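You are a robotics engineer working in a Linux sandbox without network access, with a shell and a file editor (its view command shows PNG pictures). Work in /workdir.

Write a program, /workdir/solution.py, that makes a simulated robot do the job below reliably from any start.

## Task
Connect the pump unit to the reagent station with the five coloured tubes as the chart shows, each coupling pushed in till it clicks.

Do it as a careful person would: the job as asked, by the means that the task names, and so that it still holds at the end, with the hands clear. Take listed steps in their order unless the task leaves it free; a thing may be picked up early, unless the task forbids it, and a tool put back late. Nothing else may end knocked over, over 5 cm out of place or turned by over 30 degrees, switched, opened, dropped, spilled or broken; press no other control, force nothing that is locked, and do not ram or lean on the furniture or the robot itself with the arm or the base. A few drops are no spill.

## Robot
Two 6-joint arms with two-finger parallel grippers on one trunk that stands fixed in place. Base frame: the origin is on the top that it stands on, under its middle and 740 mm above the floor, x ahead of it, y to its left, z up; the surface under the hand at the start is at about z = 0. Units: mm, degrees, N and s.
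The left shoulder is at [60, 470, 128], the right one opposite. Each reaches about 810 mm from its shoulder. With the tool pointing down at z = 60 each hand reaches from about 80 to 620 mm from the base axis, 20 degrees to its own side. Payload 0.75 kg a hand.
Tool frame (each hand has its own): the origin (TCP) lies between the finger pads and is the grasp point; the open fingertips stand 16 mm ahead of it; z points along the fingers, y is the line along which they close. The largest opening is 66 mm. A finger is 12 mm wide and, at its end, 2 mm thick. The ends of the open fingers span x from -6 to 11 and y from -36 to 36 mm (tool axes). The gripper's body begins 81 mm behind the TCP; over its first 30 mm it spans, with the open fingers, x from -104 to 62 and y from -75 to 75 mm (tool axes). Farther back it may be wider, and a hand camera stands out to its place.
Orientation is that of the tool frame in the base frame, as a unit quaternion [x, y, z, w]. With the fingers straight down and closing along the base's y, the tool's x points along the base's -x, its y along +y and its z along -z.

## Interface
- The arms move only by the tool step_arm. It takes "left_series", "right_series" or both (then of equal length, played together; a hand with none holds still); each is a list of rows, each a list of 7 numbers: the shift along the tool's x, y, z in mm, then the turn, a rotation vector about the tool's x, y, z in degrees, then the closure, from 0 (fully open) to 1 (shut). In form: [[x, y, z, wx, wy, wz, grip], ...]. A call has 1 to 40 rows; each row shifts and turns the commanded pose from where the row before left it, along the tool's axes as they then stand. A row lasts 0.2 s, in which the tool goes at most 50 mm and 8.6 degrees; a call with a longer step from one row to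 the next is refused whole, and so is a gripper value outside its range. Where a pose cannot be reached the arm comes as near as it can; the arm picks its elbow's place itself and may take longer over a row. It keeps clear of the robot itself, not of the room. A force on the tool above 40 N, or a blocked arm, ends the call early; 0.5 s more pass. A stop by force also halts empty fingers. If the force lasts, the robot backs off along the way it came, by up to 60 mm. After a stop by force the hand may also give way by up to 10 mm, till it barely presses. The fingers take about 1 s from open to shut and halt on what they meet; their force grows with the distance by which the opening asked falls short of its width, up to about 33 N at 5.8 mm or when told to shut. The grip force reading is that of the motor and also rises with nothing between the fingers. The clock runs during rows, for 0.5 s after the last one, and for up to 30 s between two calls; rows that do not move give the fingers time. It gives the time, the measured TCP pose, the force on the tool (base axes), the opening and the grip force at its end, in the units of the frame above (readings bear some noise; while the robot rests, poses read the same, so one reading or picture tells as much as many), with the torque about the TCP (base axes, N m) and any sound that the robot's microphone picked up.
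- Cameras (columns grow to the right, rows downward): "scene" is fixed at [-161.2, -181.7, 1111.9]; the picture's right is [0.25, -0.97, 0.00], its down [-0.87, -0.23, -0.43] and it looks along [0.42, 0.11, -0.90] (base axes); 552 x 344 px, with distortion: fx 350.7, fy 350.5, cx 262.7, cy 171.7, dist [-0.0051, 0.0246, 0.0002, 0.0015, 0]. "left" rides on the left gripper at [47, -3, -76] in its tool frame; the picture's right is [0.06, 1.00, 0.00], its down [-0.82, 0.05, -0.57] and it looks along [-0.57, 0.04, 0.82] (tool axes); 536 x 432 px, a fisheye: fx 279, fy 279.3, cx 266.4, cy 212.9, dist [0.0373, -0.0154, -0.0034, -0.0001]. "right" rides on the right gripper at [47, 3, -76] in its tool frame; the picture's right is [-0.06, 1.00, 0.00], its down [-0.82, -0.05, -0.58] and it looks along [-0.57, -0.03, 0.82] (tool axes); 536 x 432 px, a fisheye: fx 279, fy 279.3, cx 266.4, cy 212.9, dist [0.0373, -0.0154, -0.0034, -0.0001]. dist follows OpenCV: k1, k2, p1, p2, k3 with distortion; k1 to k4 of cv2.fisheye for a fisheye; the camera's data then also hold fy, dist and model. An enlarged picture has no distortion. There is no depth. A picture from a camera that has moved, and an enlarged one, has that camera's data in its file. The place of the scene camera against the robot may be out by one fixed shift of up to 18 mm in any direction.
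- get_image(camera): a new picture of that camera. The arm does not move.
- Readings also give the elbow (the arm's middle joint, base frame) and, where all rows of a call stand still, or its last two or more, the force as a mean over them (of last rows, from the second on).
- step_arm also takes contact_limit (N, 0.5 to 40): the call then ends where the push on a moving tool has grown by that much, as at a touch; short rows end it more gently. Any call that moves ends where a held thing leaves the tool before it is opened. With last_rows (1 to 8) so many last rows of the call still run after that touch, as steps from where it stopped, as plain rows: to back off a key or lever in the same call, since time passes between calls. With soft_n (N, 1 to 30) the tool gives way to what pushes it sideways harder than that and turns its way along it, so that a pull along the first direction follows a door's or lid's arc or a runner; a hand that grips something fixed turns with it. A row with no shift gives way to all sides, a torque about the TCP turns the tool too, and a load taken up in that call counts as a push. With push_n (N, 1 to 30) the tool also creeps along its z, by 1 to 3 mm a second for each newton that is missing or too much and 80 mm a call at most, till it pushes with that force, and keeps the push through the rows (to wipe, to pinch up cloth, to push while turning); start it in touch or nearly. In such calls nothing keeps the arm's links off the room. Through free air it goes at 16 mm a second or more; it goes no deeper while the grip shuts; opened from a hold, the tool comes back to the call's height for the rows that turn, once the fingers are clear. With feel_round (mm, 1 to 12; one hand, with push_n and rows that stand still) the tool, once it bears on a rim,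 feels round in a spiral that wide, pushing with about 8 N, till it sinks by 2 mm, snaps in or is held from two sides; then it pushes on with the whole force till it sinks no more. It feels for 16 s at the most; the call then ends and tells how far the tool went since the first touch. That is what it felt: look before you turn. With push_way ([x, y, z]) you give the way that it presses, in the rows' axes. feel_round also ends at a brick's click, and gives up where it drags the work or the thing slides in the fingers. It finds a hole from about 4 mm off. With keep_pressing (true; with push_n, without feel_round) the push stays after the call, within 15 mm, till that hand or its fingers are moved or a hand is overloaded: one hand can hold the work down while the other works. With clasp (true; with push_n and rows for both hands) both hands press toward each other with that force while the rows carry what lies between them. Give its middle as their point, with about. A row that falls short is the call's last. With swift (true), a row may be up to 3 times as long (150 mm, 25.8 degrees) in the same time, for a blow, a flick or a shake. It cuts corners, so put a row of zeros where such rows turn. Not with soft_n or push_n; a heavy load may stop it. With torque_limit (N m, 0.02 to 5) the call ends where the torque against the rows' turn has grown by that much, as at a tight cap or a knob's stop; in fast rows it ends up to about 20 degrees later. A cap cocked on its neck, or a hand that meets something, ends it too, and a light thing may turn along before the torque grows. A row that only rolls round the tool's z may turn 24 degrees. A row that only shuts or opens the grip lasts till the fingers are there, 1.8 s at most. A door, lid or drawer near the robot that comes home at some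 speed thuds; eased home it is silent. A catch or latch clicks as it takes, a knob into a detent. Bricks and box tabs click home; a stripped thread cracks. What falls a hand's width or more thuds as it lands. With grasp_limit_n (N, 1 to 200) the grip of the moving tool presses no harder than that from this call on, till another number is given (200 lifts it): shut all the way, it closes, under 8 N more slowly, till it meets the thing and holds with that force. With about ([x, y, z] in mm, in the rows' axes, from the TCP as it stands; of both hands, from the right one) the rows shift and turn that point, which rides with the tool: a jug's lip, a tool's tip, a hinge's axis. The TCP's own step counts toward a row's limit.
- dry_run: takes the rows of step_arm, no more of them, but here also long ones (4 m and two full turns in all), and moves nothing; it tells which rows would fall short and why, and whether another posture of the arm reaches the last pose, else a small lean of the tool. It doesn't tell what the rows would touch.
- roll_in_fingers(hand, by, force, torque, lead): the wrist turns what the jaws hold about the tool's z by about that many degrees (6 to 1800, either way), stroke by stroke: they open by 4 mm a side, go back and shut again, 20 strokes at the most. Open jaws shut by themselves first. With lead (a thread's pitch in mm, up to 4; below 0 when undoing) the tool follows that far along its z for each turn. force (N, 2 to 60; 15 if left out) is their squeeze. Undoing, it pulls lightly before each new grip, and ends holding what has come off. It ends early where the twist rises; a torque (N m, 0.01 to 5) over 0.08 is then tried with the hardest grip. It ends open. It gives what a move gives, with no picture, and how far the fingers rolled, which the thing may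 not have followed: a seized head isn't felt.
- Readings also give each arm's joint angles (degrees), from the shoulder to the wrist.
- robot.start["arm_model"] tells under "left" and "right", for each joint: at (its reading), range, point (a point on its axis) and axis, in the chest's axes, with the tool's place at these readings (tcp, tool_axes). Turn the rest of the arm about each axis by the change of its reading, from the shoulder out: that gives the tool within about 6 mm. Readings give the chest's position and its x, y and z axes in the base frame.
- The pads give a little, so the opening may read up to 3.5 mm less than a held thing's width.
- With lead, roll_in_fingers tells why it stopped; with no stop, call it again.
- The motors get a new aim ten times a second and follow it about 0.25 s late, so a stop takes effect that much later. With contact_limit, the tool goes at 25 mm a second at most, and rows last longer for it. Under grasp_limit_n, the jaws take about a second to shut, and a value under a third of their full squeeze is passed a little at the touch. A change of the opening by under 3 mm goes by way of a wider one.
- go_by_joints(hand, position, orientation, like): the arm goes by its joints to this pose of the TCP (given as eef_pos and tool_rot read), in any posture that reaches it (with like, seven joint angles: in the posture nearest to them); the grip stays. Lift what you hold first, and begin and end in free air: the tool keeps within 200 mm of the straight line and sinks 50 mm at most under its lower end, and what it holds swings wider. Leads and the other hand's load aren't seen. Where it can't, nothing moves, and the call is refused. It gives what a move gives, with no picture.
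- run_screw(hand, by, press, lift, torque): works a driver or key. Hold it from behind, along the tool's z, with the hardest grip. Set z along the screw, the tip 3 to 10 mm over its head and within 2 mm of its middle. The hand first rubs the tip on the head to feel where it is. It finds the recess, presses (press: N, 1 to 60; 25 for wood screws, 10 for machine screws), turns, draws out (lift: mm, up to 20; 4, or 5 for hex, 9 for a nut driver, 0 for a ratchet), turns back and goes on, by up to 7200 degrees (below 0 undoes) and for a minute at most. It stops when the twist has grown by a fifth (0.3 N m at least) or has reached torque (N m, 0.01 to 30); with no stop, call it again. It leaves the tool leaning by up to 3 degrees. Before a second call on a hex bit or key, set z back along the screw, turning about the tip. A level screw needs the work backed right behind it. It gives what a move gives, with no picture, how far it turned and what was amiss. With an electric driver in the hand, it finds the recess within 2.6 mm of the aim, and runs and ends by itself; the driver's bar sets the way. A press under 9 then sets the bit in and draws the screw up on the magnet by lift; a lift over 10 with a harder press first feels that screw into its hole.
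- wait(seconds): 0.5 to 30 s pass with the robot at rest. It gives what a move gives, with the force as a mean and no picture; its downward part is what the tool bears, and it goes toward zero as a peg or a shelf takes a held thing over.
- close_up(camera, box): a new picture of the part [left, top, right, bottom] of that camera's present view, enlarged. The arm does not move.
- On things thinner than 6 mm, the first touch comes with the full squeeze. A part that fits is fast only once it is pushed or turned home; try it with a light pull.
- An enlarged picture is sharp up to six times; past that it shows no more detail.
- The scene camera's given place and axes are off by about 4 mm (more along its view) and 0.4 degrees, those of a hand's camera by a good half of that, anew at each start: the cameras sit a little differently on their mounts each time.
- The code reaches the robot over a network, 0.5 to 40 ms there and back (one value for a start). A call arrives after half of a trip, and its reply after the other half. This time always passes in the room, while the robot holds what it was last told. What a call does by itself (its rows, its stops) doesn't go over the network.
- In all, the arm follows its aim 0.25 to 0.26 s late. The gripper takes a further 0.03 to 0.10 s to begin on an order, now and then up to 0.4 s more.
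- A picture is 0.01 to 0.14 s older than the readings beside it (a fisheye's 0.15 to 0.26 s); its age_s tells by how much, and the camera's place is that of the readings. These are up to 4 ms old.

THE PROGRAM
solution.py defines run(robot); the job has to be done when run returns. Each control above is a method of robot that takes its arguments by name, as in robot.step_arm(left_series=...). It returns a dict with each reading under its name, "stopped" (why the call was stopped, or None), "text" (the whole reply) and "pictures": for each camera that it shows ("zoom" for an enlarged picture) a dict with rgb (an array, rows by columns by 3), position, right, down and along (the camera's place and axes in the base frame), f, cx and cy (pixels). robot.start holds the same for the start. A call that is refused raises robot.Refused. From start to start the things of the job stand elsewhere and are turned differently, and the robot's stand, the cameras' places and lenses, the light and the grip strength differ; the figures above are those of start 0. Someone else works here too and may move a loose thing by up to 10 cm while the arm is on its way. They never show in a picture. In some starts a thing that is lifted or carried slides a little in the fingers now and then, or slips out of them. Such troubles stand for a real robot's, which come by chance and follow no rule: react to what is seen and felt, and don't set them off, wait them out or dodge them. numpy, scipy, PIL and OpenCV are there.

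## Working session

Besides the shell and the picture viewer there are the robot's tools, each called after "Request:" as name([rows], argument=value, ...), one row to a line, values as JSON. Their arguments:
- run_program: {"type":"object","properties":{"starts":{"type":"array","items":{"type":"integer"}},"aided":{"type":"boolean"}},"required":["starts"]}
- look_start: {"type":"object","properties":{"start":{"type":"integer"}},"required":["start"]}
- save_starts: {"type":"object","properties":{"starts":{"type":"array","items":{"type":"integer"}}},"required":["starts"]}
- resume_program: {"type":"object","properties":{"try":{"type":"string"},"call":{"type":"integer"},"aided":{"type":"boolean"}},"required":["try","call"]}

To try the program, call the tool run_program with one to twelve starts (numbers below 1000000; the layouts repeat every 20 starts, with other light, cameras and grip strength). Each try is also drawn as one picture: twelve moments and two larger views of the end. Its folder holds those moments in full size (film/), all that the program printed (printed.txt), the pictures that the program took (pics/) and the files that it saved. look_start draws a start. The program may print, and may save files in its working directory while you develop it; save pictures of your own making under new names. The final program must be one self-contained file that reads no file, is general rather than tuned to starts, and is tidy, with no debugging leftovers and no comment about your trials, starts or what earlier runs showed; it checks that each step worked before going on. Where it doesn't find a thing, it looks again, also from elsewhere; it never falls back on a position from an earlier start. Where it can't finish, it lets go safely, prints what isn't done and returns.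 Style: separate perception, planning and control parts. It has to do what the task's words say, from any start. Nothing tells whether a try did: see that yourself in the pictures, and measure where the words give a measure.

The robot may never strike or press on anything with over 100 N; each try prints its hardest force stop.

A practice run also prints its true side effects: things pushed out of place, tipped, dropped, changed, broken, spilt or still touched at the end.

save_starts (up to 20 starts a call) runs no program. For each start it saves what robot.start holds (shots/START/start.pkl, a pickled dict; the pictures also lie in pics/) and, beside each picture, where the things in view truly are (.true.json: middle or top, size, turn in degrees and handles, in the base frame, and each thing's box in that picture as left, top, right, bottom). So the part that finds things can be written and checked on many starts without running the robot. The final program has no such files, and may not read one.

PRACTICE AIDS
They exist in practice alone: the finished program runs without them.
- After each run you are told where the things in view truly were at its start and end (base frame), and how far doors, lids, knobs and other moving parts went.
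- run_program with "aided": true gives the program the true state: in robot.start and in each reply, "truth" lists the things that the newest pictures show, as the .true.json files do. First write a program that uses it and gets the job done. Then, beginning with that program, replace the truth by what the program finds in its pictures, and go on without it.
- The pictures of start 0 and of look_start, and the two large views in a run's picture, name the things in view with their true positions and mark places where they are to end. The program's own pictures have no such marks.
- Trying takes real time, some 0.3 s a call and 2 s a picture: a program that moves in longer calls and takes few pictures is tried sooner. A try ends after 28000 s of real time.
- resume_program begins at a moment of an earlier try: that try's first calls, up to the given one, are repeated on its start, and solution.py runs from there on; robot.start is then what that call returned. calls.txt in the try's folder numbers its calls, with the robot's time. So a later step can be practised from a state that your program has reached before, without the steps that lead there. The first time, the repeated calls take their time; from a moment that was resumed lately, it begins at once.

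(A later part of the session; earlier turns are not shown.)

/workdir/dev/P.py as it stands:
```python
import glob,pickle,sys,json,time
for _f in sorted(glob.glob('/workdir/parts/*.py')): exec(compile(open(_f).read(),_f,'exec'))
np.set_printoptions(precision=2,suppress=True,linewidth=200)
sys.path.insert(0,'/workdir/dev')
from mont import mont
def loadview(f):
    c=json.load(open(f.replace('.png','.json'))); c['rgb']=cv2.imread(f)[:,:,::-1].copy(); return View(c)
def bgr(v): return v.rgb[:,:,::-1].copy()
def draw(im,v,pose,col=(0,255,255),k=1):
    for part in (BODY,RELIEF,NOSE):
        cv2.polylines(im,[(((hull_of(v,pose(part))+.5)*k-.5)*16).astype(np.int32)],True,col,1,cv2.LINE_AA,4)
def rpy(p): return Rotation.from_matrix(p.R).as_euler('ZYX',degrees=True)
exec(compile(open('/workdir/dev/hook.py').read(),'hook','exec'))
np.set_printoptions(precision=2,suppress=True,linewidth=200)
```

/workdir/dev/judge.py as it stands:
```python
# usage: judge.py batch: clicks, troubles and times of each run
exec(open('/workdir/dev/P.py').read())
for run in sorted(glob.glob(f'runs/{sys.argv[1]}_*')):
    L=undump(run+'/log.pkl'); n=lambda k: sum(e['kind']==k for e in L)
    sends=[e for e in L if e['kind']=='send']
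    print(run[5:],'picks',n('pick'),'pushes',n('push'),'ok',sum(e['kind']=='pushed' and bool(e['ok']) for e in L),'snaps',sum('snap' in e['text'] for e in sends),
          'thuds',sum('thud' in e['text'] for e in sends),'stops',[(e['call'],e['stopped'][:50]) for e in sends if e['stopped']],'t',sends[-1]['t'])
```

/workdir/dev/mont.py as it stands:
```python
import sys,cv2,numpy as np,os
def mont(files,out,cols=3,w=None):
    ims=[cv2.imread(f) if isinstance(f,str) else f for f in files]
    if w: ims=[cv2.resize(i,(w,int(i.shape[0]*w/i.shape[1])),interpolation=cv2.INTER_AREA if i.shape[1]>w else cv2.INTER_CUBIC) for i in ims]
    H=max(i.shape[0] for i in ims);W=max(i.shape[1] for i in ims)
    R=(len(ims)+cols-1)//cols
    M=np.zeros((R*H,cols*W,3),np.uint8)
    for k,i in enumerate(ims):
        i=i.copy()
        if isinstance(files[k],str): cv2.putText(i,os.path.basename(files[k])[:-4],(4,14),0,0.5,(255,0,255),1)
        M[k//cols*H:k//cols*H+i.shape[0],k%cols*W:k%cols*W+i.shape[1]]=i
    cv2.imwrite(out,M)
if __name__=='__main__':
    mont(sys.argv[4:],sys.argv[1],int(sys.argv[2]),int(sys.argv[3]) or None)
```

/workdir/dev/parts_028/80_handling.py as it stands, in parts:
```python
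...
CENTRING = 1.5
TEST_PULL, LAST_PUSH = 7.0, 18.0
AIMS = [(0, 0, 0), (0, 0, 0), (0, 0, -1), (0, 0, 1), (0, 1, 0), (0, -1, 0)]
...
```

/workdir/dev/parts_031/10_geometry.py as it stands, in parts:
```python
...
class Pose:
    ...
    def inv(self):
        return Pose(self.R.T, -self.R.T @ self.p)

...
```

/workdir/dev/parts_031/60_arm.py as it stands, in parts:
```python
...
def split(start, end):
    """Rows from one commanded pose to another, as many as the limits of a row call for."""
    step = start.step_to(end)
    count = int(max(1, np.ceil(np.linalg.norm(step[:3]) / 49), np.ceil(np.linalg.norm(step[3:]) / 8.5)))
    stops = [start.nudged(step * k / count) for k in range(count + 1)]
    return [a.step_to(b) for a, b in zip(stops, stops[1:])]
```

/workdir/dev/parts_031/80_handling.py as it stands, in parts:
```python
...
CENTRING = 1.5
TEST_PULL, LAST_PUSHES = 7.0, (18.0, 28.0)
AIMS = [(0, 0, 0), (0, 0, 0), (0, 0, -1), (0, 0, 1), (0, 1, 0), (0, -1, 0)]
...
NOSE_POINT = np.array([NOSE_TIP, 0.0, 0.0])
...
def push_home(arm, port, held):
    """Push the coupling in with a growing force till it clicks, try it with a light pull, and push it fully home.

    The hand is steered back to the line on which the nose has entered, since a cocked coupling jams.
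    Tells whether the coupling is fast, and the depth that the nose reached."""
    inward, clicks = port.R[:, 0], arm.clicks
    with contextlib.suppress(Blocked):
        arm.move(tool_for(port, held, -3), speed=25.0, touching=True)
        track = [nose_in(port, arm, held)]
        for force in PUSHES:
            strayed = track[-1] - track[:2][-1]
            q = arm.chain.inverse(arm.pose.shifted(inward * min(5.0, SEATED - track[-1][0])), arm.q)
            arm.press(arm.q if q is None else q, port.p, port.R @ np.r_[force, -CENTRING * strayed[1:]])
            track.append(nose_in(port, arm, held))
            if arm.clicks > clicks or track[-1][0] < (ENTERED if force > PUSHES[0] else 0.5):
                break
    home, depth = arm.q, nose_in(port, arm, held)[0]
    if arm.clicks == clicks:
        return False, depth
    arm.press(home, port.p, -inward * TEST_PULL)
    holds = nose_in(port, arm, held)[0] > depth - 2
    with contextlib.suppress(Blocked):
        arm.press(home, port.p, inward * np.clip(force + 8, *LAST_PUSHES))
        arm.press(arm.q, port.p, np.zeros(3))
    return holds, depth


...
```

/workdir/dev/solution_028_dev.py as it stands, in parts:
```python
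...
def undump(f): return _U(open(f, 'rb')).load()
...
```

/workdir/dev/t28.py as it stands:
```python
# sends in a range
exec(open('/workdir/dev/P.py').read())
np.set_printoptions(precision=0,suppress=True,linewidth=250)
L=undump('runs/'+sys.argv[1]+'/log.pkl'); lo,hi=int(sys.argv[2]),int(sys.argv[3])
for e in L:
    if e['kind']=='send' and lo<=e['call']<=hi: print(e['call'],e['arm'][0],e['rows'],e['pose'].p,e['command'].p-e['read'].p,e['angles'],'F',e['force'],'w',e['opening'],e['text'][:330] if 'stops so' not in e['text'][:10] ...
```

Request:
run_program(starts=[160,162,164,165,168,169,172,174,175,176,177,179])

```text
start 160: the program ran to its end; ended at 661 s after 461 calls; force stops 0; side effects: none; picture: runs/031_start160/film.png
truly, at the start (base frame, mm): blue tube middle [233.0, -37.0, 4.0]; blue coupling middle [172.0, 240.0, 8.0], turned -78.0 degrees; blue coupling middle [272.0, -320.0, 8.0], turned -178.0 degrees; green tube middle [236.0, 158.0, 5.0]; green coupling middle [173.0, 439.0, 8.0], turned -76.0 degrees; green coupling middle [298.0, -123.0, 8.0], turned -77.0 degrees; red tube middle [280.0, 75.0, 3.0]; red coupling middle [295.0, 363.0, 8.0], turned 17.0 degrees; red coupling middle [270.0, -212.0, 8.0], turned 11.0 degrees; yellow tube middle [95.0, 64.0, 3.0]; yellow coupling middle [89.0, 352.0, 8.0], turned -63.0 degrees; yellow coupling middle [102.0, -224.0, 8.0], turned -106.0 degrees; black tube middle [208.0, 77.0, 3.0]; black coupling middle [269.0, 358.0, 8.0], turned 51.0 degrees; black coupling middle [154.0, -205.0, 8.0], turned -77.0 degrees
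truly, at the end (base frame, mm): blue tube middle [173.0, 60.0, 29.0]; blue coupling middle [298.0, 210.0, 60.0], turned -90.0 degrees; blue coupling middle [298.0, -2.0, 60.0], turned 94.0 degrees; green tube middle [189.0, 137.0, 32.0]; green coupling middle [298.0, 318.0, 60.0], turned 63.0 degrees; green coupling middle [298.0, -56.0, 60.0], turned -179.0 degrees; red tube middle [158.0, 16.0, 26.0]; red coupling middle [298.0, 102.0, 60.0], turned 69.0 degrees; red coupling middle [298.0, -110.0, 60.0], turned 133.0 degrees; yellow tube middle [198.0, 49.0, 45.0]; yellow coupling middle [298.0, 264.0, 60.0], turned 120.0 degrees; yellow coupling middle [298.0, -164.0, 60.0], turned 95.0 degrees; black tube middle [186.0, -28.0, 25.0]; black coupling middle [298.0, 156.0, 60.0], turned 60.0 degrees; black coupling middle [298.0, -218.0, 60.0], turned -95.0 degrees
open: []

start 162: the program ran to its end; ended at 738 s after 481 calls; force stops 0; side effects: none; picture: runs/031_start162/film.png
truly, at the start (base frame, mm): blue tube middle [200.0, 39.0, 3.0]; blue coupling middle [193.0, 327.0, 8.0], turned -89.0 degrees; blue coupling middle [206.0, -249.0, 8.0], turned -97.0 degrees; green tube middle [105.0, 35.0, 3.0]; green coupling middle [83.0, 323.0, 8.0], turned -57.0 degrees; green coupling middle [128.0, -252.0, 8.0], turned -65.0 degrees; red tube middle [254.0, -102.0, 3.0]; red coupling middle [266.0, 185.0, 8.0], turned -48.0 degrees; red coupling middle [242.0, -390.0, 8.0], turned -49.0 degrees; yellow tube middle [63.0, 51.0, 3.0]; yellow coupling middle [42.0, 338.0, 8.0], turned -60.0 degrees; yellow coupling middle [84.0, -236.0, 8.0], turned -103.0 degrees; black tube middle [168.0, -48.0, 3.0]; black coupling middle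 [161.0, 240.0, 8.0], turned -60.0 degrees; black coupling middle [175.0, -336.0, 8.0], turned -68.0 degrees
truly, at the end (base frame, mm): blue tube middle [173.0, -40.0, 28.0]; blue coupling middle [298.0, 110.0, 60.0], turned 74.0 degrees; blue coupling middle [298.0, -102.0, 60.0], turned -119.0 degrees; green tube middle [181.0, 29.0, 34.0]; green coupling middle [298.0, 218.0, 60.0], turned -75.0 degrees; green coupling middle [298.0, -156.0, 60.0], turned -96.0 degrees; red tube middle [156.0, -101.0, 24.0]; red coupling middle [298.0, 2.0, 60.0], turned -19.0 degrees; red coupling middle [298.0, -210.0, 60.0], turned -132.0 degrees; yellow tube middle [199.0, -52.0, 40.0]; yellow coupling middle [298.0, 164.0, 60.0], turned -88.0 degrees; yellow coupling middle [298.0, -264.0, 60.0], turned 108.0 degrees; black tube middle [187.0, -123.0, 25.0]; black coupling middle [298.0, 56.0, 60.0], turned 41.0 degrees; black coupling middle [298.0, -318.0, 60.0], turned -124.0 degrees
open: []

start 164: the program ran to its end; ended at 665 s after 484 calls; force stops 0; side effects: none; picture: runs/031_start164/film.png
truly, at the start (base frame, mm): blue tube middle [195.0, 63.0, 3.0]; blue coupling middle [201.0, 351.0, 8.0], turned -91.0 degrees; blue coupling middle [189.0, -225.0, 8.0], turned -99.0 degrees; green tube middle [108.0, 39.0, 4.0]; green coupling middle [126.0, 325.0, 8.0], turned -58.0 degrees; green coupling middle [81.0, -247.0, 8.0], turned 104.0 degrees; red tube middle [317.0, -79.0, 3.0]; red coupling middle [308.0, 209.0, 8.0], turned -44.0 degrees; red coupling middle [325.0, -367.0, 8.0], turned -45.0 degrees; yellow tube middle [86.0, 22.0, 3.0]; yellow coupling middle [34.0, 305.0, 8.0], turned -79.0 degrees; yellow coupling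 middle [147.0, -257.0, 8.0], turned -59.0 degrees; black tube middle [238.0, -69.0, 3.0]; black coupling middle [230.0, 218.0, 8.0], turned -60.0 degrees; black coupling middle [246.0, -357.0, 8.0], turned -68.0 degrees
truly, at the end (base frame, mm): blue tube middle [208.0, -5.0, 26.0]; blue coupling middle [348.0, 110.0, 60.0], turned -55.0 degrees; blue coupling middle [348.0, -102.0, 60.0], turned -115.0 degrees; green tube middle [231.0, 30.0, 35.0]; green coupling middle [348.0, 218.0, 60.0], turned -27.0 degrees; green coupling middle [348.0, -156.0, 60.0], turned -29.0 degrees; red tube middle [207.0, -104.0, 26.0]; red coupling middle [348.0, 2.0, 60.0], turned 43.0 degrees; red coupling middle [347.0, -210.0, 60.0], turned 134.0 degrees; yellow tube middle [247.0, -54.0, 43.0]; yellow coupling middle [348.0, 164.0, 60.0], turned -165.0 degrees; yellow coupling middle [348.0, -264.0, 60.0], turned -91.0 degrees; black tube middle [235.0, -133.0, 26.0]; black coupling middle [348.0, 56.0, 60.0], turned -73.0 degrees; black coupling middle [348.0, -318.0, 60.0], turned 81.0 degrees
open: []

start 165: the program ran to its end; ended at 630 s after 471 calls; force stops 0; side effects: none; picture: runs/031_start165/film.png
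truly, at the start (base frame, mm): blue tube middle [318.0, 64.0, 3.0]; blue coupling middle [325.0, 352.0, 8.0], turned -91.0 degrees; blue coupling middle [311.0, -224.0, 8.0], turned -99.0 degrees; green tube middle [156.0, 71.0, 3.0]; green coupling middle [99.0, 352.0, 8.0], turned -83.0 degrees; green coupling middle [232.0, -205.0, 8.0], turned 4.0 degrees; red tube middle [360.0, -36.0, 4.0]; red coupling middle [337.0, 251.0, 8.0], turned 77.0 degrees; red coupling middle [400.0, -321.0, 9.0], turned -79.0 degrees; yellow tube middle [195.0, -50.0, 4.0]; yellow coupling middle [180.0, 235.0, 8.0], turned -178.0 degrees; yellow coupling middle [176.0, -336.0, 8.0], turned 119.0 degrees; black tube middle [383.0, -144.0, 3.0]; black coupling middle [388.0, 143.0, 8.0], turned -76.0 degrees; black coupling middle [353.0, -430.0, 8.0], turned -40.0 degrees
truly, at the end (base frame, mm): blue tube middle [257.0, -4.0, 27.0]; blue coupling middle [398.0, 110.0, 60.0], turned 1.0 degrees; blue coupling middle [398.0, -102.0, 60.0], turned -101.0 degrees; green tube middle [288.0, 16.0, 27.0]; green coupling middle [398.0, 218.0, 60.0], turned -99.0 degrees; green coupling middle [398.0, -156.0, 60.0], turned -103.0 degrees; red tube middle [270.0, -59.0, 28.0]; red coupling middle [398.0, 2.0, 60.0], turned 27.0 degrees; red coupling middle [397.0, -210.0, 60.0], turned -175.0 degrees; yellow tube middle [298.0, -50.0, 43.0]; yellow coupling middle [398.0, 164.0, 60.0], turned 14.0 degrees; yellow coupling middle [398.0, -264.0, 60.0], turned -97.0 degrees; black tube middle [284.0, -134.0, 26.0]; black coupling middle [398.0, 56.0, 60.0], turned -23.0 degrees; black coupling middle [398.0, -318.0, 60.0], turned -102.0 degrees
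Trouble with the red coupling for the station: stopped in row 3 (right hand): the held thing left the tool; the commanded pose is now the measured one
open: []

start 168: the program ran to its end; ended at 639 s after 477 calls; force stops 0; side effects: none; picture: runs/031_start168/film.png
truly, at the start (base frame, mm): blue tube middle [254.0, -49.0, 3.0]; blue coupling middle [249.0, 239.0, 8.0], turned -89.0 degrees; blue coupling middle [259.0, -337.0, 8.0], turned -97.0 degrees; green tube middle [179.0, -62.0, 3.0]; green coupling middle [182.0, 226.0, 8.0], turned -62.0 degrees; green coupling middle [175.0, -350.0, 8.0], turned -70.0 degrees; red tube middle [325.0, -97.0, 3.0]; red coupling middle [337.0, 190.0, 8.0], turned -48.0 degrees; red coupling middle [313.0, -385.0, 8.0], turned -49.0 degrees; yellow tube middle [106.0, 78.0, 3.0]; yellow coupling middle [158.0, 362.0, 8.0], turned -74.0 degrees; yellow coupling middle [55.0, -205.0, 8.0], turned -117.0 degrees; black tube middle [215.0, -50.0, 3.0]; black coupling middle [215.0, 238.0, 8.0], turned -66.0 degrees; black coupling middle [215.0, -338.0, 8.0], turned -72.0 degrees
truly, at the end (base frame, mm): blue tube middle [208.0, -8.0, 25.0]; blue coupling middle [348.0, 110.0, 60.0], turned -1.0 degrees; blue coupling middle [348.0, -102.0, 60.0], turned -158.0 degrees; green tube middle [231.0, 30.0, 35.0]; green coupling middle [348.0, 218.0, 60.0], turned 78.0 degrees; green coupling middle [348.0, -156.0, 60.0], turned -113.0 degrees; red tube middle [209.0, -104.0, 25.0]; red coupling middle [348.0, 2.0, 60.0], turned -24.0 degrees; red coupling middle [348.0, -210.0, 60.0], turned -81.0 degrees; yellow tube middle [248.0, -51.0, 43.0]; yellow coupling middle [348.0, 164.0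, 60.0], turned 49.0 degrees; yellow coupling middle [348.0, -264.0, 60.0], turned -70.0 degrees; black tube middle [231.0, -132.0, 36.0]; black coupling middle [348.0, 56.0, 60.0], turned -42.0 degrees; black coupling middle [348.0, -318.0, 60.0], turned -92.0 degrees
open: []

start 169: the program ran to its end; ended at 1004 s after 549 calls; force stops 0; side effects: none; picture: runs/031_start169/film.png
truly, at the start (base frame, mm): blue tube middle [268.0, 58.0, 5.0]; blue coupling middle [296.0, 344.0, 8.0], turned -6.0 degrees; blue coupling middle [190.0, -216.0, 8.0], turned 155.0 degrees; green tube middle [218.0, -135.0, 4.0]; green coupling middle [229.0, 152.0, 8.0], turned 29.0 degrees; green coupling middle [229.0, -422.0, 8.0], turned -87.0 degrees; red tube middle [208.0, 64.0, 4.0]; red coupling middle [157.0, 347.0, 8.0], turned 134.0 degrees; red coupling middle [265.0, -218.0, 9.0], turned -75.0 degrees; yellow tube middle [70.0, -12.0, 3.0]; yellow coupling middle [114.0, 271.0, 8.0], turned 69.0 degrees; yellow coupling middle [33.0, -297.0, 8.0], turned -34.0 degrees; black tube middle [92.0, 60.0, 4.0]; black coupling middle [13.0, 336.0, 8.0], turned -47.0 degrees; black coupling middle [146.0, -222.0, 8.0], turned -56.0 degrees
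truly, at the end (base frame, mm): blue tube middle [190.0, 40.0, 24.0]; blue coupling middle [298.0, 110.0, 60.0], turned -90.0 degrees; blue coupling middle [298.0, -102.0, 60.0], turned -77.0 degrees; green tube middle [189.0, 29.0, 25.0]; green coupling middle [298.0, 218.0, 60.0], turned 43.0 degrees; green coupling middle [298.0, -156.0, 60.0], turned 168.0 degrees; red tube middle [191.0, -86.0, 40.0]; red coupling middle [298.0, 2.0, 60.0], turned 59.0 degrees; red coupling middle [297.0, -210.0, 60.0], turned -87.0 degrees; yellow tube middle [197.0, -49.0, 41.0]; yellow coupling middle [298.0, 164.0, 60.0], turned 78.0 degrees; yellow coupling middle [298.0, -263.0, 60.0], turned -107.0 degrees; black tube middle [124.0, -137.0, 17.0]; black coupling middle [298.0, 56.0, 60.0], turned 122.0 degrees; black coupling middle [5.0, -396.0, 8.0], turned 136.0 degrees
Trouble with the blue coupling for the station: it is not to be seen where it lay
Trouble with the black coupling for the station: it is not to be seen where it lay
Trouble with the black coupling for the station: it was not found
Trouble with the black coupling for the station: there is no way to grasp it
Trouble with the black coupling for the station: there is no way to grasp it
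Trouble with the black coupling for the station: there is no way to grasp it
Trouble with the black coupling for the station: there is no way to grasp it
open: ['the black coupling for the station']

start 172: the program ran to its end; ended at 716 s after 511 calls; force stops 0; side effects: none; picture: runs/031_start172/film.png
truly, at the start (base frame, mm): blue tube middle [169.0, 21.0, 4.0]; blue coupling middle [177.0, 307.0, 8.0], turned 173.0 degrees; blue coupling middle [154.0, -266.0, 8.0], turned 152.0 degrees; green tube middle [179.0, -55.0, 4.0]; green coupling middle [227.0, 225.0, 9.0], turned -115.0 degrees; green coupling middle [171.0, -343.0, 8.0], turned 119.0 degrees; red tube middle [302.0, -66.0, 3.0]; red coupling middle [311.0, 221.0, 8.0], turned -37.0 degrees; red coupling middle [305.0, -354.0, 8.0], turned 3.0 degrees; yellow tube middle [68.0, 2.0, 3.0]; yellow coupling middle [91.0, 289.0, 8.0], turned -69.0 degrees; yellow coupling middle [45.0, -285.0, 8.0], turned -112.0 degrees; black tube middle [280.0, -133.0, 4.0]; black coupling middle [336.0, 149.0, 8.0], turned 0.0 degrees; black coupling middle [237.0, -418.0, 8.0], turned 153.0 degrees
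truly, at the end (base frame, mm): blue tube middle [221.0, -32.0, 30.0]; blue coupling middle [348.0, 110.0, 60.0], turned -26.0 degrees; blue coupling middle [348.0, -102.0, 60.0], turned -98.0 degrees; green tube middle [239.0, 15.0, 32.0]; green coupling middle [348.0, 218.0, 60.0], turned -61.0 degrees; green coupling middle [348.0, -156.0, 60.0], turned -132.0 degrees; red tube middle [211.0, -118.0, 23.0]; red coupling middle [348.0, 2.0, 60.0], turned 74.0 degrees; red coupling middle [348.0, -210.0, 60.0], turned -135.0 degrees; yellow tube middle [248.0, -40.0, 41.0]; yellow coupling middle [348.0, 164.0, 60.0], turned 69.0 degrees; yellow coupling middle [348.0, -264.0, 60.0], turned -84.0 degrees; black tube middle [234.0, -134.0, 28.0]; black coupling middle [348.0, 56.0, 60.0], turned 4.0 degrees; black coupling middle [348.0, -318.0, 60.0], turned 88.0 degrees
Trouble with the green coupling for the station: it slipped out
Trouble with the green coupling for the station: stopped in row 5 (right hand): the held thing left the tool; the commanded pose is now the measured one
open: []

start 174: the program ran to its end; ended at 614 s after 431 calls; force stops 0; side effects: none; picture: runs/031_start174/film.png
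truly, at the start (base frame, mm): blue tube middle [268.0, 48.0, 3.0]; blue coupling middle [268.0, 336.0, 8.0], turned 92.0 degrees; blue coupling middle [251.0, -239.0, 8.0], turned 55.0 degrees; green tube middle [93.0, 69.0, 3.0]; green coupling middle [94.0, 357.0, 8.0], turned -62.0 degrees; green coupling middle [92.0, -219.0, 8.0], turned -70.0 degrees; red tube middle [307.0, -38.0, 3.0]; red coupling middle [327.0, 250.0, 8.0], turned 59.0 degrees; red coupling middle [278.0, -324.0, 8.0], turned 12.0 degrees; yellow tube middle [158.0, -154.0, 3.0]; yellow coupling middle [131.0, 133.0, 8.0], turned -59.0 degrees; yellow coupling middle [185.0, -441.0, 8.0], turned -102.0 degrees; black tube middle [209.0, 54.0, 3.0]; black coupling middle [228.0, 341.0, 8.0], turned -65.0 degrees; black coupling middle [190.0, -233.0, 8.0], turned -73.0 degrees
truly, at the end (base frame, mm): blue tube middle [230.0, -18.0, 30.0]; blue coupling middle [348.0, 110.0, 60.0], turned -80.0 degrees; blue coupling middle [348.0, -102.0, 60.0], turned 98.0 degrees; green tube middle [233.0, 29.0, 34.0]; green coupling middle [348.0, 218.0, 60.0], turned -112.0 degrees; green coupling middle [348.0, -156.0, 60.0], turned 25.0 degrees; red tube middle [221.0, -104.0, 32.0]; red coupling middle [348.0, 2.0, 60.0], turned -79.0 degrees; red coupling middle [348.0, -210.0, 60.0], turned 107.0 degrees; yellow tube middle [245.0, -50.0, 37.0]; yellow coupling middle [348.0, 164.0, 60.0], turned -86.0 degrees; yellow coupling middle [348.0, -264.0, 60.0], turned 128.0 degrees; black tube middle [237.0, -118.0, 26.0]; black coupling middle [348.0, 56.0, 60.0], turned -71.0 degrees; black coupling middle [348.0, -318.0, 60.0], turned -86.0 degrees
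open: []

start 175: the program ran to its end; ended at 623 s after 438 calls; force stops 0; side effects: none; picture: runs/031_start175/film.png
truly, at the start (base frame, mm): blue tube middle [295.0, 33.0, 3.0]; blue coupling middle [242.0, 316.0, 8.0], turned -83.0 degrees; blue coupling middle [351.0, -249.0, 8.0], turned -22.0 degrees; green tube middle [300.0, -166.0, 4.0]; green coupling middle [346.0, 114.0, 8.0], turned 90.0 degrees; green coupling middle [279.0, -444.0, 8.0], turned -156.0 degrees; red tube middle [404.0, -18.0, 4.0]; red coupling middle [385.0, 269.0, 8.0], turned 11.0 degrees; red coupling middle [418.0, -306.0, 8.0], turned -109.0 degrees; yellow tube middle [224.0, -122.0, 3.0]; yellow coupling middle [211.0, 166.0, 8.0], turned -62.0 degrees; yellow coupling middle [237.0, -410.0, 8.0], turned -102.0 degrees; black tube middle [414.0, -128.0, 3.0]; black coupling middle [446.0, 156.0, 8.0], turned -54.0 degrees; black coupling middle [363.0, -411.0, 8.0], turned -124.0 degrees
truly, at the end (base frame, mm): blue tube middle [308.0, -4.0, 26.0]; blue coupling middle [448.0, 110.0, 60.0], turned -82.0 degrees; blue coupling middle [448.0, -102.0, 60.0], turned -97.0 degrees; green tube middle [332.0, 28.0, 32.0]; green coupling middle [448.0, 218.0, 60.0], turned -86.0 degrees; green coupling middle [448.0, -156.0, 60.0], turned -91.0 degrees; red tube middle [312.0, -100.0, 27.0]; red coupling middle [448.0, 2.0, 60.0], turned -62.0 degrees; red coupling middle [448.0, -210.0, 60.0], turned 155.0 degrees; yellow tube middle [348.0, -50.0, 44.0]; yellow coupling middle [448.0, 164.0, 60.0], turned -83.0 degrees; yellow coupling middle [448.0, -264.0, 60.0], turned -115.0 degrees; black tube middle [335.0, -136.0, 27.0]; black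 coupling middle [448.0, 56.0, 60.0], turned -17.0 degrees; black coupling middle [448.0, -318.0, 60.0], turned -82.0 degrees
Trouble with the black coupling for the station: stopped in row 5 (right hand): the held thing left the tool; the commanded pose is now the measured one
open: []

start 176: the program ran to its end; ended at 643 s after 410 calls; force stops 0; side effects: none; picture: runs/031_start176/film.png
truly, at the start (base frame, mm): blue tube middle [267.0, 27.0, 3.0]; blue coupling middle [277.0, 315.0, 8.0], turned -91.0 degrees; blue coupling middle [257.0, -261.0, 8.0], turned -99.0 degrees; green tube middle [220.0, 32.0, 4.0]; green coupling middle [241.0, 315.0, 8.0], turned -130.0 degrees; green coupling middle [172.0, -250.0, 8.0], turned -43.0 degrees; red tube middle [325.0, -130.0, 4.0]; red coupling middle [304.0, 156.0, 8.0], turned 167.0 degrees; red coupling middle [377.0, -406.0, 9.0], turned 50.0 degrees; yellow tube middle [143.0, -54.0, 3.0]; yellow coupling middle [152.0, 234.0, 8.0], turned -66.0 degrees; yellow coupling middle [133.0, -342.0, 8.0], turned -109.0 degrees; black tube middle [203.0, -106.0, 3.0]; black coupling middle [192.0, 180.0, 8.0], turned 103.0 degrees; black coupling middle [187.0, -393.0, 8.0], turned -99.0 degrees
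truly, at the end (base frame, mm): blue tube middle [224.0, -45.0, 29.0]; blue coupling middle [348.0, 110.0, 60.0], turned -69.0 degrees; blue coupling middle [348.0, -102.0, 60.0], turned -178.0 degrees; green tube middle [236.0, 25.0, 26.0]; green coupling middle [348.0, 218.0, 60.0], turned -77.0 degrees; green coupling middle [348.0, -156.0, 60.0], turned 10.0 degrees; red tube middle [223.0, -57.0, 31.0]; red coupling middle [348.0, 2.0, 60.0], turned 89.0 degrees; red coupling middle [348.0, -210.0, 60.0], turned 90.0 degrees; yellow tube middle [248.0, -50.0, 45.0]; yellow coupling middle [348.0, 164.0, 60.0], turned -50.0 degrees; yellow coupling middle [348.0, -264.0, 60.0], turned 29.0 degrees; black tube middle [235.0, -121.0, 26.0]; black coupling middle [348.0, 56.0, 60.0], turned -62.0 degrees; black coupling middle [348.0, -318.0, 60.0], turned 89.0 degrees
open: []

start 177: the program ran to its end; ended at 649 s after 466 calls; force stops 0; side effects: none; picture: runs/031_start177/film.png
truly, at the start (base frame, mm): blue tube middle [204.0, 33.0, 3.0]; blue coupling middle [160.0, 318.0, 8.0], turned -81.0 degrees; blue coupling middle [248.0, -252.0, 8.0], turned -89.0 degrees; green tube middle [171.0, -120.0, 3.0]; green coupling middle [154.0, 167.0, 8.0], turned -58.0 degrees; green coupling middle [189.0, -408.0, 8.0], turned -66.0 degrees; red tube middle [297.0, -99.0, 3.0]; red coupling middle [285.0, 188.0, 8.0], turned 11.0 degrees; red coupling middle [323.0, -384.0, 8.0], turned 151.0 degrees; yellow tube middle [113.0, 3.0, 3.0]; yellow coupling middle [82.0, 290.0, 8.0], turned -58.0 degrees; yellow coupling middle [145.0, -283.0, 8.0], turned -100.0 degrees; black tube middle [331.0, 14.0, 3.0]; black coupling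 middle [339.0, 302.0, 8.0], turned 42.0 degrees; black coupling middle [337.0, -273.0, 8.0], turned 116.0 degrees
truly, at the end (base frame, mm): blue tube middle [209.0, 7.0, 25.0]; blue coupling middle [348.0, 110.0, 60.0], turned -82.0 degrees; blue coupling middle [348.0, -102.0, 60.0], turned -124.0 degrees; green tube middle [232.0, 34.0, 32.0]; green coupling middle [348.0, 218.0, 60.0], turned -61.0 degrees; green coupling middle [348.0, -156.0, 60.0], turned 153.0 degrees; red tube middle [228.0, -53.0, 29.0]; red coupling middle [348.0, 2.0, 60.0], turned -22.0 degrees; red coupling middle [348.0, -210.0, 60.0], turned 108.0 degrees; yellow tube middle [248.0, -51.0, 42.0]; yellow coupling middle [348.0, 164.0, 60.0], turned -94.0 degrees; yellow coupling middle [348.0, -264.0, 60.0], turned -137.0 degrees; black tube middle [230.0, -131.0, 31.0]; black coupling middle [348.0, 56.0, 60.0], turned -40.0 degrees; black coupling middle [347.0, -318.0, 60.0], turned -110.0 degrees
open: []

start 179: the program ran to its end; ended at 591 s after 431 calls; force stops 0; side effects: none; picture: runs/031_start179/film.png
truly, at the start (base frame, mm): blue tube middle [325.0, -150.0, 3.0]; blue coupling middle [337.0, 138.0, 8.0], turned -93.0 degrees; blue coupling middle [312.0, -438.0, 8.0], turned -102.0 degrees; green tube middle [152.0, 53.0, 3.0]; green coupling middle [152.0, 341.0, 8.0], turned -62.0 degrees; green coupling middle [153.0, -235.0, 8.0], turned -69.0 degrees; red tube middle [296.0, -67.0, 3.0]; red coupling middle [305.0, 221.0, 8.0], turned -49.0 degrees; red coupling middle [286.0, -355.0, 8.0], turned -50.0 degrees; yellow tube middle [59.0, 12.0, 3.0]; yellow coupling middle [39.0, 299.0, 8.0], turned -60.0 degrees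; yellow coupling middle [79.0, -275.0, 8.0], turned -103.0 degrees; black tube middle [221.0, -103.0, 3.0]; black coupling middle [204.0, 185.0, 8.0], turned -58.0 degrees; black coupling middle [238.0, -391.0, 8.0], turned -66.0 degrees
truly, at the end (base frame, mm): blue tube middle [225.0, -41.0, 28.0]; blue coupling middle [348.0, 110.0, 60.0], turned 29.0 degrees; blue coupling middle [348.0, -102.0, 60.0], turned -105.0 degrees; green tube middle [232.0, 29.0, 33.0]; green coupling middle [348.0, 218.0, 60.0], turned 44.0 degrees; green coupling middle [348.0, -156.0, 60.0], turned 177.0 degrees; red tube middle [210.0, -90.0, 27.0]; red coupling middle [348.0, 2.0, 60.0], turned -15.0 degrees; red coupling middle [348.0, -210.0, 60.0], turned -90.0 degrees; yellow tube middle [248.0, -51.0, 43.0]; yellow coupling middle [348.0, 164.0, 60.0], turned -102.0 degrees; yellow coupling middle [348.0, -264.0, 60.0], turned -130.0 degrees; black tube middle [235.0, -125.0, 26.0]; black coupling middle [348.0, 56.0, 60.0], turned 175.0 degrees; black coupling middle [348.0, -318.0, 60.0], turned -84.0 degrees
open: []
```

```bash
cd /workdir; python3 dev/judge.py 031 | cut -c1-200; python3 - <<'E'
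exec(open('/workdir/dev/P.py').read())
for run in sorted(glob.glob('runs/031_*')):
    L=undump(run+'/log.pkl'); x=[(e['call'],e['text'][:60]) for e in L if e['kind']=='send' and 'leant' in e['text']]
    if x: print(run,x)
E
python3 dev/story.py runs/031_start169 | cut -c1-220
```

```text
031_start160 picks 16 pushes 10 ok 10 snaps 10 thuds 0 stops [(187, 'stopped in row 5 (left hand): the force on the too'), (267, 'stopped in row 4 (right hand): the arm was blocked')] t 660.9
031_start162 picks 14 pushes 11 ok 10 snaps 10 thuds 0 stops [(87, 'stopped in row 4 (left hand): the arm was blocked;'), (288, 'stopped in row 3 (left hand): the arm was blocked;'), (308, 'stopped in
031_start164 picks 14 pushes 12 ok 10 snaps 10 thuds 0 stops [(125, 'stopped in row 4 (left hand): the arm was blocked;'), (195, 'stopped in row 4 (left hand): the arm was blocked;')] t 664.7
031_start165 picks 15 pushes 10 ok 10 snaps 10 thuds 0 stops [(49, 'stopped in row 3 (right hand): the held thing left'), (197, 'stopped in row 4 (left hand): the arm was blocked;')] t 629.8
031_start168 picks 12 pushes 14 ok 10 snaps 10 thuds 0 stops [(78, 'stopped in row 4 (left hand): the arm was blocked;'), (227, 'stopped in row 4 (left hand): the arm was blocked;')] t 638.6
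031_start169 picks 20 pushes 10 ok 9 snaps 9 thuds 0 stops [(264, 'stopped in row 1 (left hand): the arm was blocked;')] t 987.8
031_start172 picks 16 pushes 11 ok 10 snaps 10 thuds 0 stops [(78, 'stopped in row 4 (left hand): the arm was blocked;'), (297, 'stopped in row 13 (right hand): the held thing lef'), (329, 'stopped in
031_start174 picks 13 pushes 11 ok 10 snaps 10 thuds 0 stops [(76, 'stopped in row 4 (left hand): the arm was blocked;')] t 613.5
031_start175 picks 14 pushes 10 ok 10 snaps 10 thuds 0 stops [(79, 'stopped in row 4 (left hand): the arm was blocked;'), (146, 'stopped in row 4 (left hand): the arm was blocked;'), (166, 'stopped in
031_start176 picks 13 pushes 10 ok 10 snaps 10 thuds 0 stops [(137, 'stopped in row 4 (left hand): the arm was blocked;'), (270, 'stopped in row 4 (left hand): the arm was blocked;')] t 642.8
031_start177 picks 14 pushes 12 ok 10 snaps 10 thuds 0 stops [(193, 'stopped in row 1 (left hand): the arm was blocked;')] t 648.8
031_start179 picks 14 pushes 10 ok 10 snaps 10 thuds 0 stops [(127, 'stopped in row 3 (right hand): the arm was blocked'), (174, 'stopped in row 4 (left hand): the arm was blocked;')] t 590.1

#39 r red [262 -220 -76] -> [263 -218 9 / -76 2 1] (15, 10, 0, 25, -1) shift w15.0
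#52 r red [214 -162 -56] -> [216 -173 17 / -75 -6 2] (38, 0, 0, 25, -1) D w14.8
#71 r red [206 -272 0] nofit@73 -> [177 -317 8 / -63 -1 1] (38, 0, 0, 25, -1) D w14.9 | *13.7 ok
#104 r green [225 -397 -91] -> [226 -393 9 / -92 -0 0] (30, 10, 0, 25, -1) D w14.8
#121 r green [198 -159 -0] -> [200 -166 9 / -6 2 0] (38, 0, 0, 25, -1) D w15.0 | *13.5 ok
#152 l green [218 268 62] -> [218 268 7 / 62 1 -1] (30, 10, 0, 25, -1) D w15.2 | *13.8 ok
#185 l blue [293 346 87] -> [292 344 7 / 87 0 -0] (30, -10, 0, 25, -1) D w14.8 | *13.8 ok
#216 r blue [187 -218 -116] nofit@218
#243 l red [185 273 78] -> [185 272 7 / 79 -0 -0] (38, 0, 0, 25, -1) D w14.9 | *14.8 !264 stopped in row 1 (left hand): the arm was blocked; the commanded pose is now the ok
#274 r black [151 -223 -82] nofit@276
#305 l yellow [109 271 82] -> [110 270 8 / 83 1 -0] (38, 10, 0, 25, -1) D w14.9 | *12.9 ok
#336 r blue [73 -113 -127] -> [69 -117 9 / -125 1 0] (38, -10, 1, 25, -1) shift w15.0
#351 r blue [157 -164 5] -> [199 -195 13 / -62 17 1] (38, 0, 0, 25, -1) D w15.1 | *12.8 ok
#388 r yellow [28 -298 -100] -> [25 -280 8 / -96 1 0] (38, -20, 0, 25, -1) D w15.1 |  miss-1.1 | *14.1 ok
#433 l black [22 292 117] -> [24 291 3 / 117 -1 -0] (38, 0, 1, 25, -1) shift w15.0
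#447 l black [145 230 -13] nofit@449 -> [122 310 6 / 84 -1 1] (38, 10, 0, 25, -1) D w14.9 | *13.6 ok
#504 r black [-8 -404 -116]
#513 r black [-8 -404 -116]
#522 r black [-8 -404 -116]
#531 r black [-8 -404 -116]
```

View /workdir/runs/031_start169/film.png

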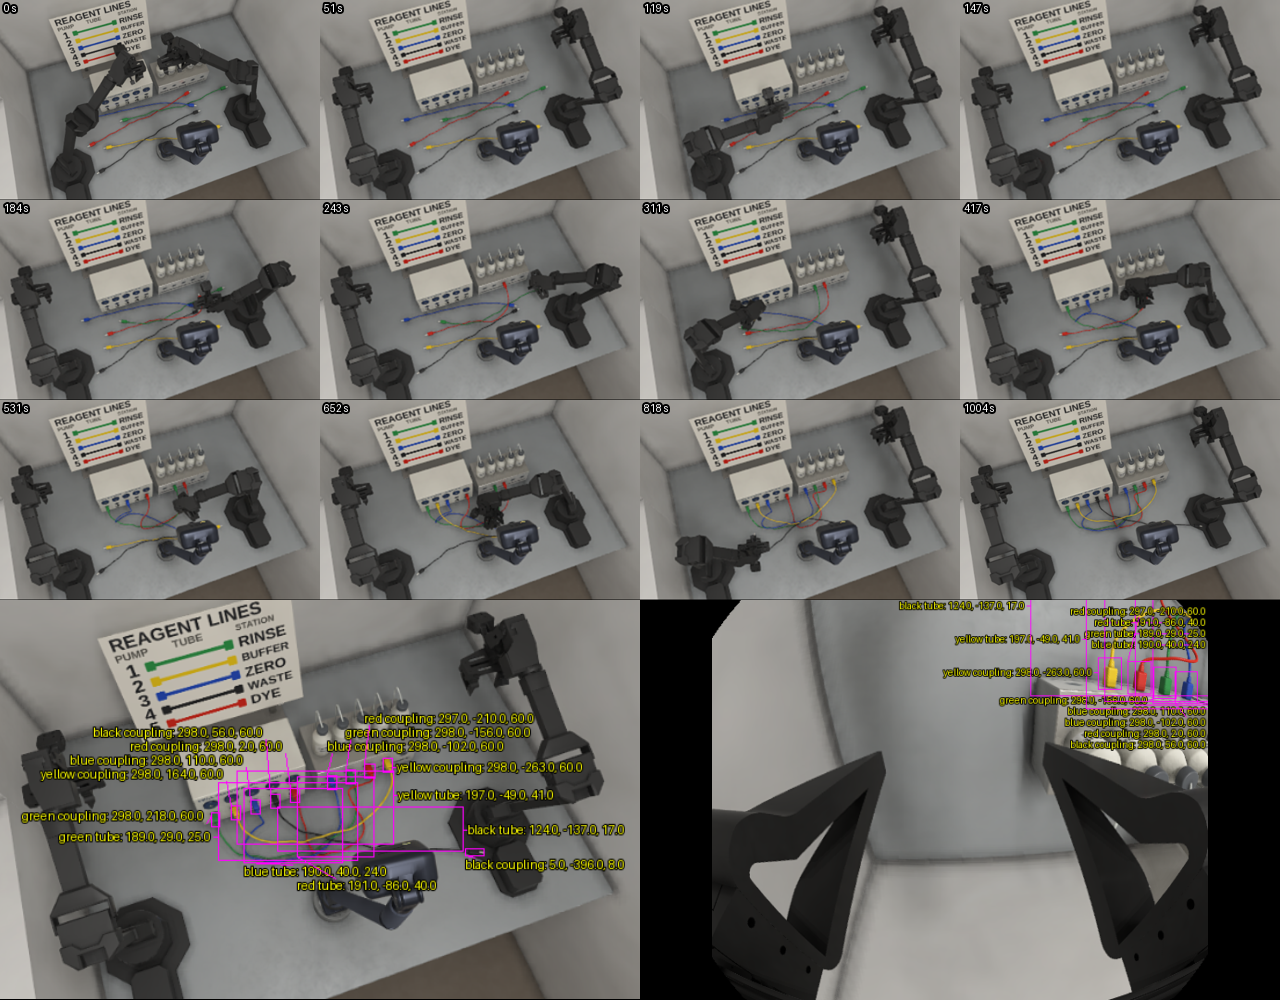

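```bash
cd /workdir; cat > dev/t46.py <<'E'
exec(open('/workdir/dev/P.py').read())
np.set_printoptions(precision=0,suppress=True,linewidth=250)
import collections
for b in sys.argv[1:]:
  c=collections.Counter(); D=[]
  for run in sorted(glob.glob(f'runs/{b}_*')):
    L=undump(run+'/log.pkl')
    for i,e in enumerate(L):
        if e['kind']=='push':
            j=next(k for k in range(i,len(L)) if L[k]['kind']=='pushed') if any(x['kind']=='pushed' for x in L[i:]) else i
            S=[s for s in L[i:j] if s['kind']=='send']
            k=[n for n,s in enumerate(S) if 'snap' in s['text']]
            d=[float((e['port'].inv()@s['pose']@e['held'])(NOSE_POINT)[0]) for s in S]
            for n,s in enumerate(S):
                if s['stopped']:
                    c[(n-k[0] if k else None,s['stopped'].split('hand): ')[1][:22])]+=1
                    if 'force' in s['stopped']: print(run,s['call'],s['stopped'][:150],s['force'])
            if k and len(d)>k[0]+2: D.append((k[0],d[k[0]],d[k[0]+1],d[k[0]+2],np.linalg.norm(S[k[0]+2]['force']),bool(S[k[0]+2]['stopped'])))
  D=np.array(D); print(b,dict(c))
  for k in range(0,7):
      m=D[:,0]==k
      if m.any(): print(' click at push',k,m.sum(),np.array2string(D[m,1:].mean(0),precision=1))
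E
python3 dev/t46.py 028 031
```

```text
028 {}
 click at push 3 65 [13.4 13.4 13.9 18.5  0. ]
 click at push 4 52 [13.8 13.7 13.9 18.3  0. ]
 click at push 5 3 [14.1 14.3 14.3 17.9  0. ]
031 {(2, 'the arm was blocked; t'): 16, (3, 'the arm was blocked; t'): 2}
 click at push 3 64 [13.4 13.4 13.9 22.5  0.1]
 click at push 4 54 [14.2 14.1 14.3 23.4  0.2]
 click at push 6 1 [15.6 15.7 15.9 25.9  0. ]
```

```bash
cd /workdir; cat > dev/t47.py <<'E'
exec(open('/workdir/dev/P.py').read())
L=undump('runs/031_start169/log.pkl')
print([(e['call'],e['arm'][0]) for e in L if e['kind']=='view' and e['arm'] and (270<e['call']<305 or 380<e['call']<500)])
print([e['call'] for e in L if e['kind']=='view' and not e['arm'] and e['call']>200][::6])
E
python3 dev/t47.py; ls runs/031_start169 | grep ck_ | sort -t_ -k2 -n | tr '\n' ' '; python3 dev/t28.py 031_start169 274 300 | cut -c1-120; cat dev/pick.py
```

```text
[(276, 'r'), (277, 'r'), (288, 'r'), (290, 'r'), (292, 'r'), (294, 'r'), (296, 'r'), (390, 'r'), (392, 'r'), (394, 'r'), (401, 'r'), (413, 'r'), (435, 'l'), (437, 'l'), (449, 'l'), (450, 'l'), (452, 'l'), (454, 'l'), (463, 'l'), (486, 'r'), (488, 'r'), (490, 'r'), (495, 'r'), (497, 'r')]
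[211, 223, 238, 269, 281, 300, 331, 383, 428, 478, 484, 504, 513, 522, 531, 540, 546]
ck_39.pkl ck_104.pkl ck_152.pkl ck_185.pkl ck_216.pkl ck_228.pkl ck_243.pkl ck_274.pkl ck_286.pkl ck_305.pkl ck_336.pkl ck_388.pkl ck_433.pkl ck_483.pkl ck_504.pkl ck_513.pkl ck_522.pkl ck_531.pkl ck_540.pkl 275 r 14 [ 148. -215.   76.] [1. 3. 4.] [ 78.  15. 110.  -8.  90. 166.] F [ 0. -4. -1.] w 24.9 
278 r 3 [ 148. -214.   76.] [2. 3. 5.] [ 78.  15. 110.  -8.  91. 167.] F [ 0. -2.  0.] w 31.5 
279 r 4 [ 146. -196.  124.] [-0.  4. 10.] [ 79.  14. 101.  -8. 101. 166.] F [ 0. -0. -2.] w 31.5 
280 r 15 [ 299. -473.  319.] [2. 2. 7.] [ -2. -20.  93.   3. 106.   1.] F [-3. -0. -4.] w 31.5 
287 r 11 [ 184. -150.  150.] [2. 6. 7.] [ 68.  -1. 107.   3.  73.  70.] F [-2. -4. -0.] w 65.4 
289 r 10 [ 185. -249.  151.] [ 2. -0.  5.] [ 48. -21. 129.  18.  68. 105.] F [2. 3. 1.] w 65.4 
291 r 10 [ 259. -400.  150.] [6. 0. 5.] [ 14. -12. 122.   8.  90.  16.] F [-4. -0. -1.] w 65.4 
293 r 15 [ 169. -199.  151.] [2. 4. 6.] [ 67. -10. 117.   3.  73. 160.] F [-1. -4. -1.] w 65.4 
295 r 14 [187.   1. 151.] [-1.  4.  8.] [74. 27. 67.  3. 85. 76.] F [-2. -7. -2.] w 65.4 
297 r 3 [187.   1. 151.] [-1.  3.  8.] [74. 27. 67.  3. 85. 76.] F [-1. -6. -1.] w 65.4 
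298 r 4 [186.   2. 207.] [0. 2. 9.] [74. 28. 56.  3. 96. 76.] F [-2. -9. -3.] w 65.4 
299 r 13 [ 299. -470.  320.] [ 3. -1.  5.] [ -1. -20.  93.   3. 106.   2.] F [-3. -1. -4.] w 65.4 
# usage: pick.py cols w run:call,call run:call ...  montage with fits (yellow/magenta) and failed guesses (cyan)
exec(open('/workdir/dev/P.py').read())
out=[]
for a in sys.argv[3:]:
    run,calls=a.split(':'); L=undump('runs/'+run+'/log.pkl'); calls=list(map(int,calls.split(',')))
    ims={}; im=None
    for e in L:
        if e['kind']=='view':
            v=e['view']; im=None
            if e['call'] in calls: im=bgr(v); ims[e['call']]=(im,e)
        if im is None: continue
        if e['kind']=='fit': draw(im,v,e['pose'])
        if e['kind']=='nofit': draw(im,v,e['args'][1][0],(255,255,0))
        if e['kind'] in('ring','noring'):
            t=np.linspace(0,6.283,40); p=e['pose'] or e['args'][0]
            cv2.polylines(im,[(v.project(p(np.c_[0*t,11.2*np.cos(t),11.2*np.sin(t)]))*16).astype(np.int32)],True,(255,0,255) if e['pose'] else (255,255,0),1,cv2.LINE_AA,4)
    for c in calls:
        im,e=ims[c]
        if e['arm']: im=im[::-1,::-1].copy()
        cv2.putText(im,run.split('start')[1]+':'+str(c),(5,30),0,1.0,(255,0,255),2); out.append(im)
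mont(out,'v/a.png',int(sys.argv[1]),int(sys.argv[2]))
```

```bash
cd /workdir; python3 - <<'E'
p='parts/80_handling.py'; s=open(p).read()
s=s.replace("TEST_PULL, LAST_PUSHES = 7.0, (18.0, 28.0)","TEST_PULL, LAST_PUSH = 7.0, 18.0").replace("np.clip(force + 8, *LAST_PUSHES)","LAST_PUSH")
s=s.replace("try it with a light pull, and push it fully home.","try it with a light pull, and push once more.")
open(p,'w').write(s)
E
python3 dev/pick.py 3 500 031_start169:276,277,288,290,293,294,296,390,486 2>&1 | tail -1; python3 dev/pick.py 3 500 031_start169:276,277,288,290,294,296,390,486,488
```

```text
KeyError: 293
```

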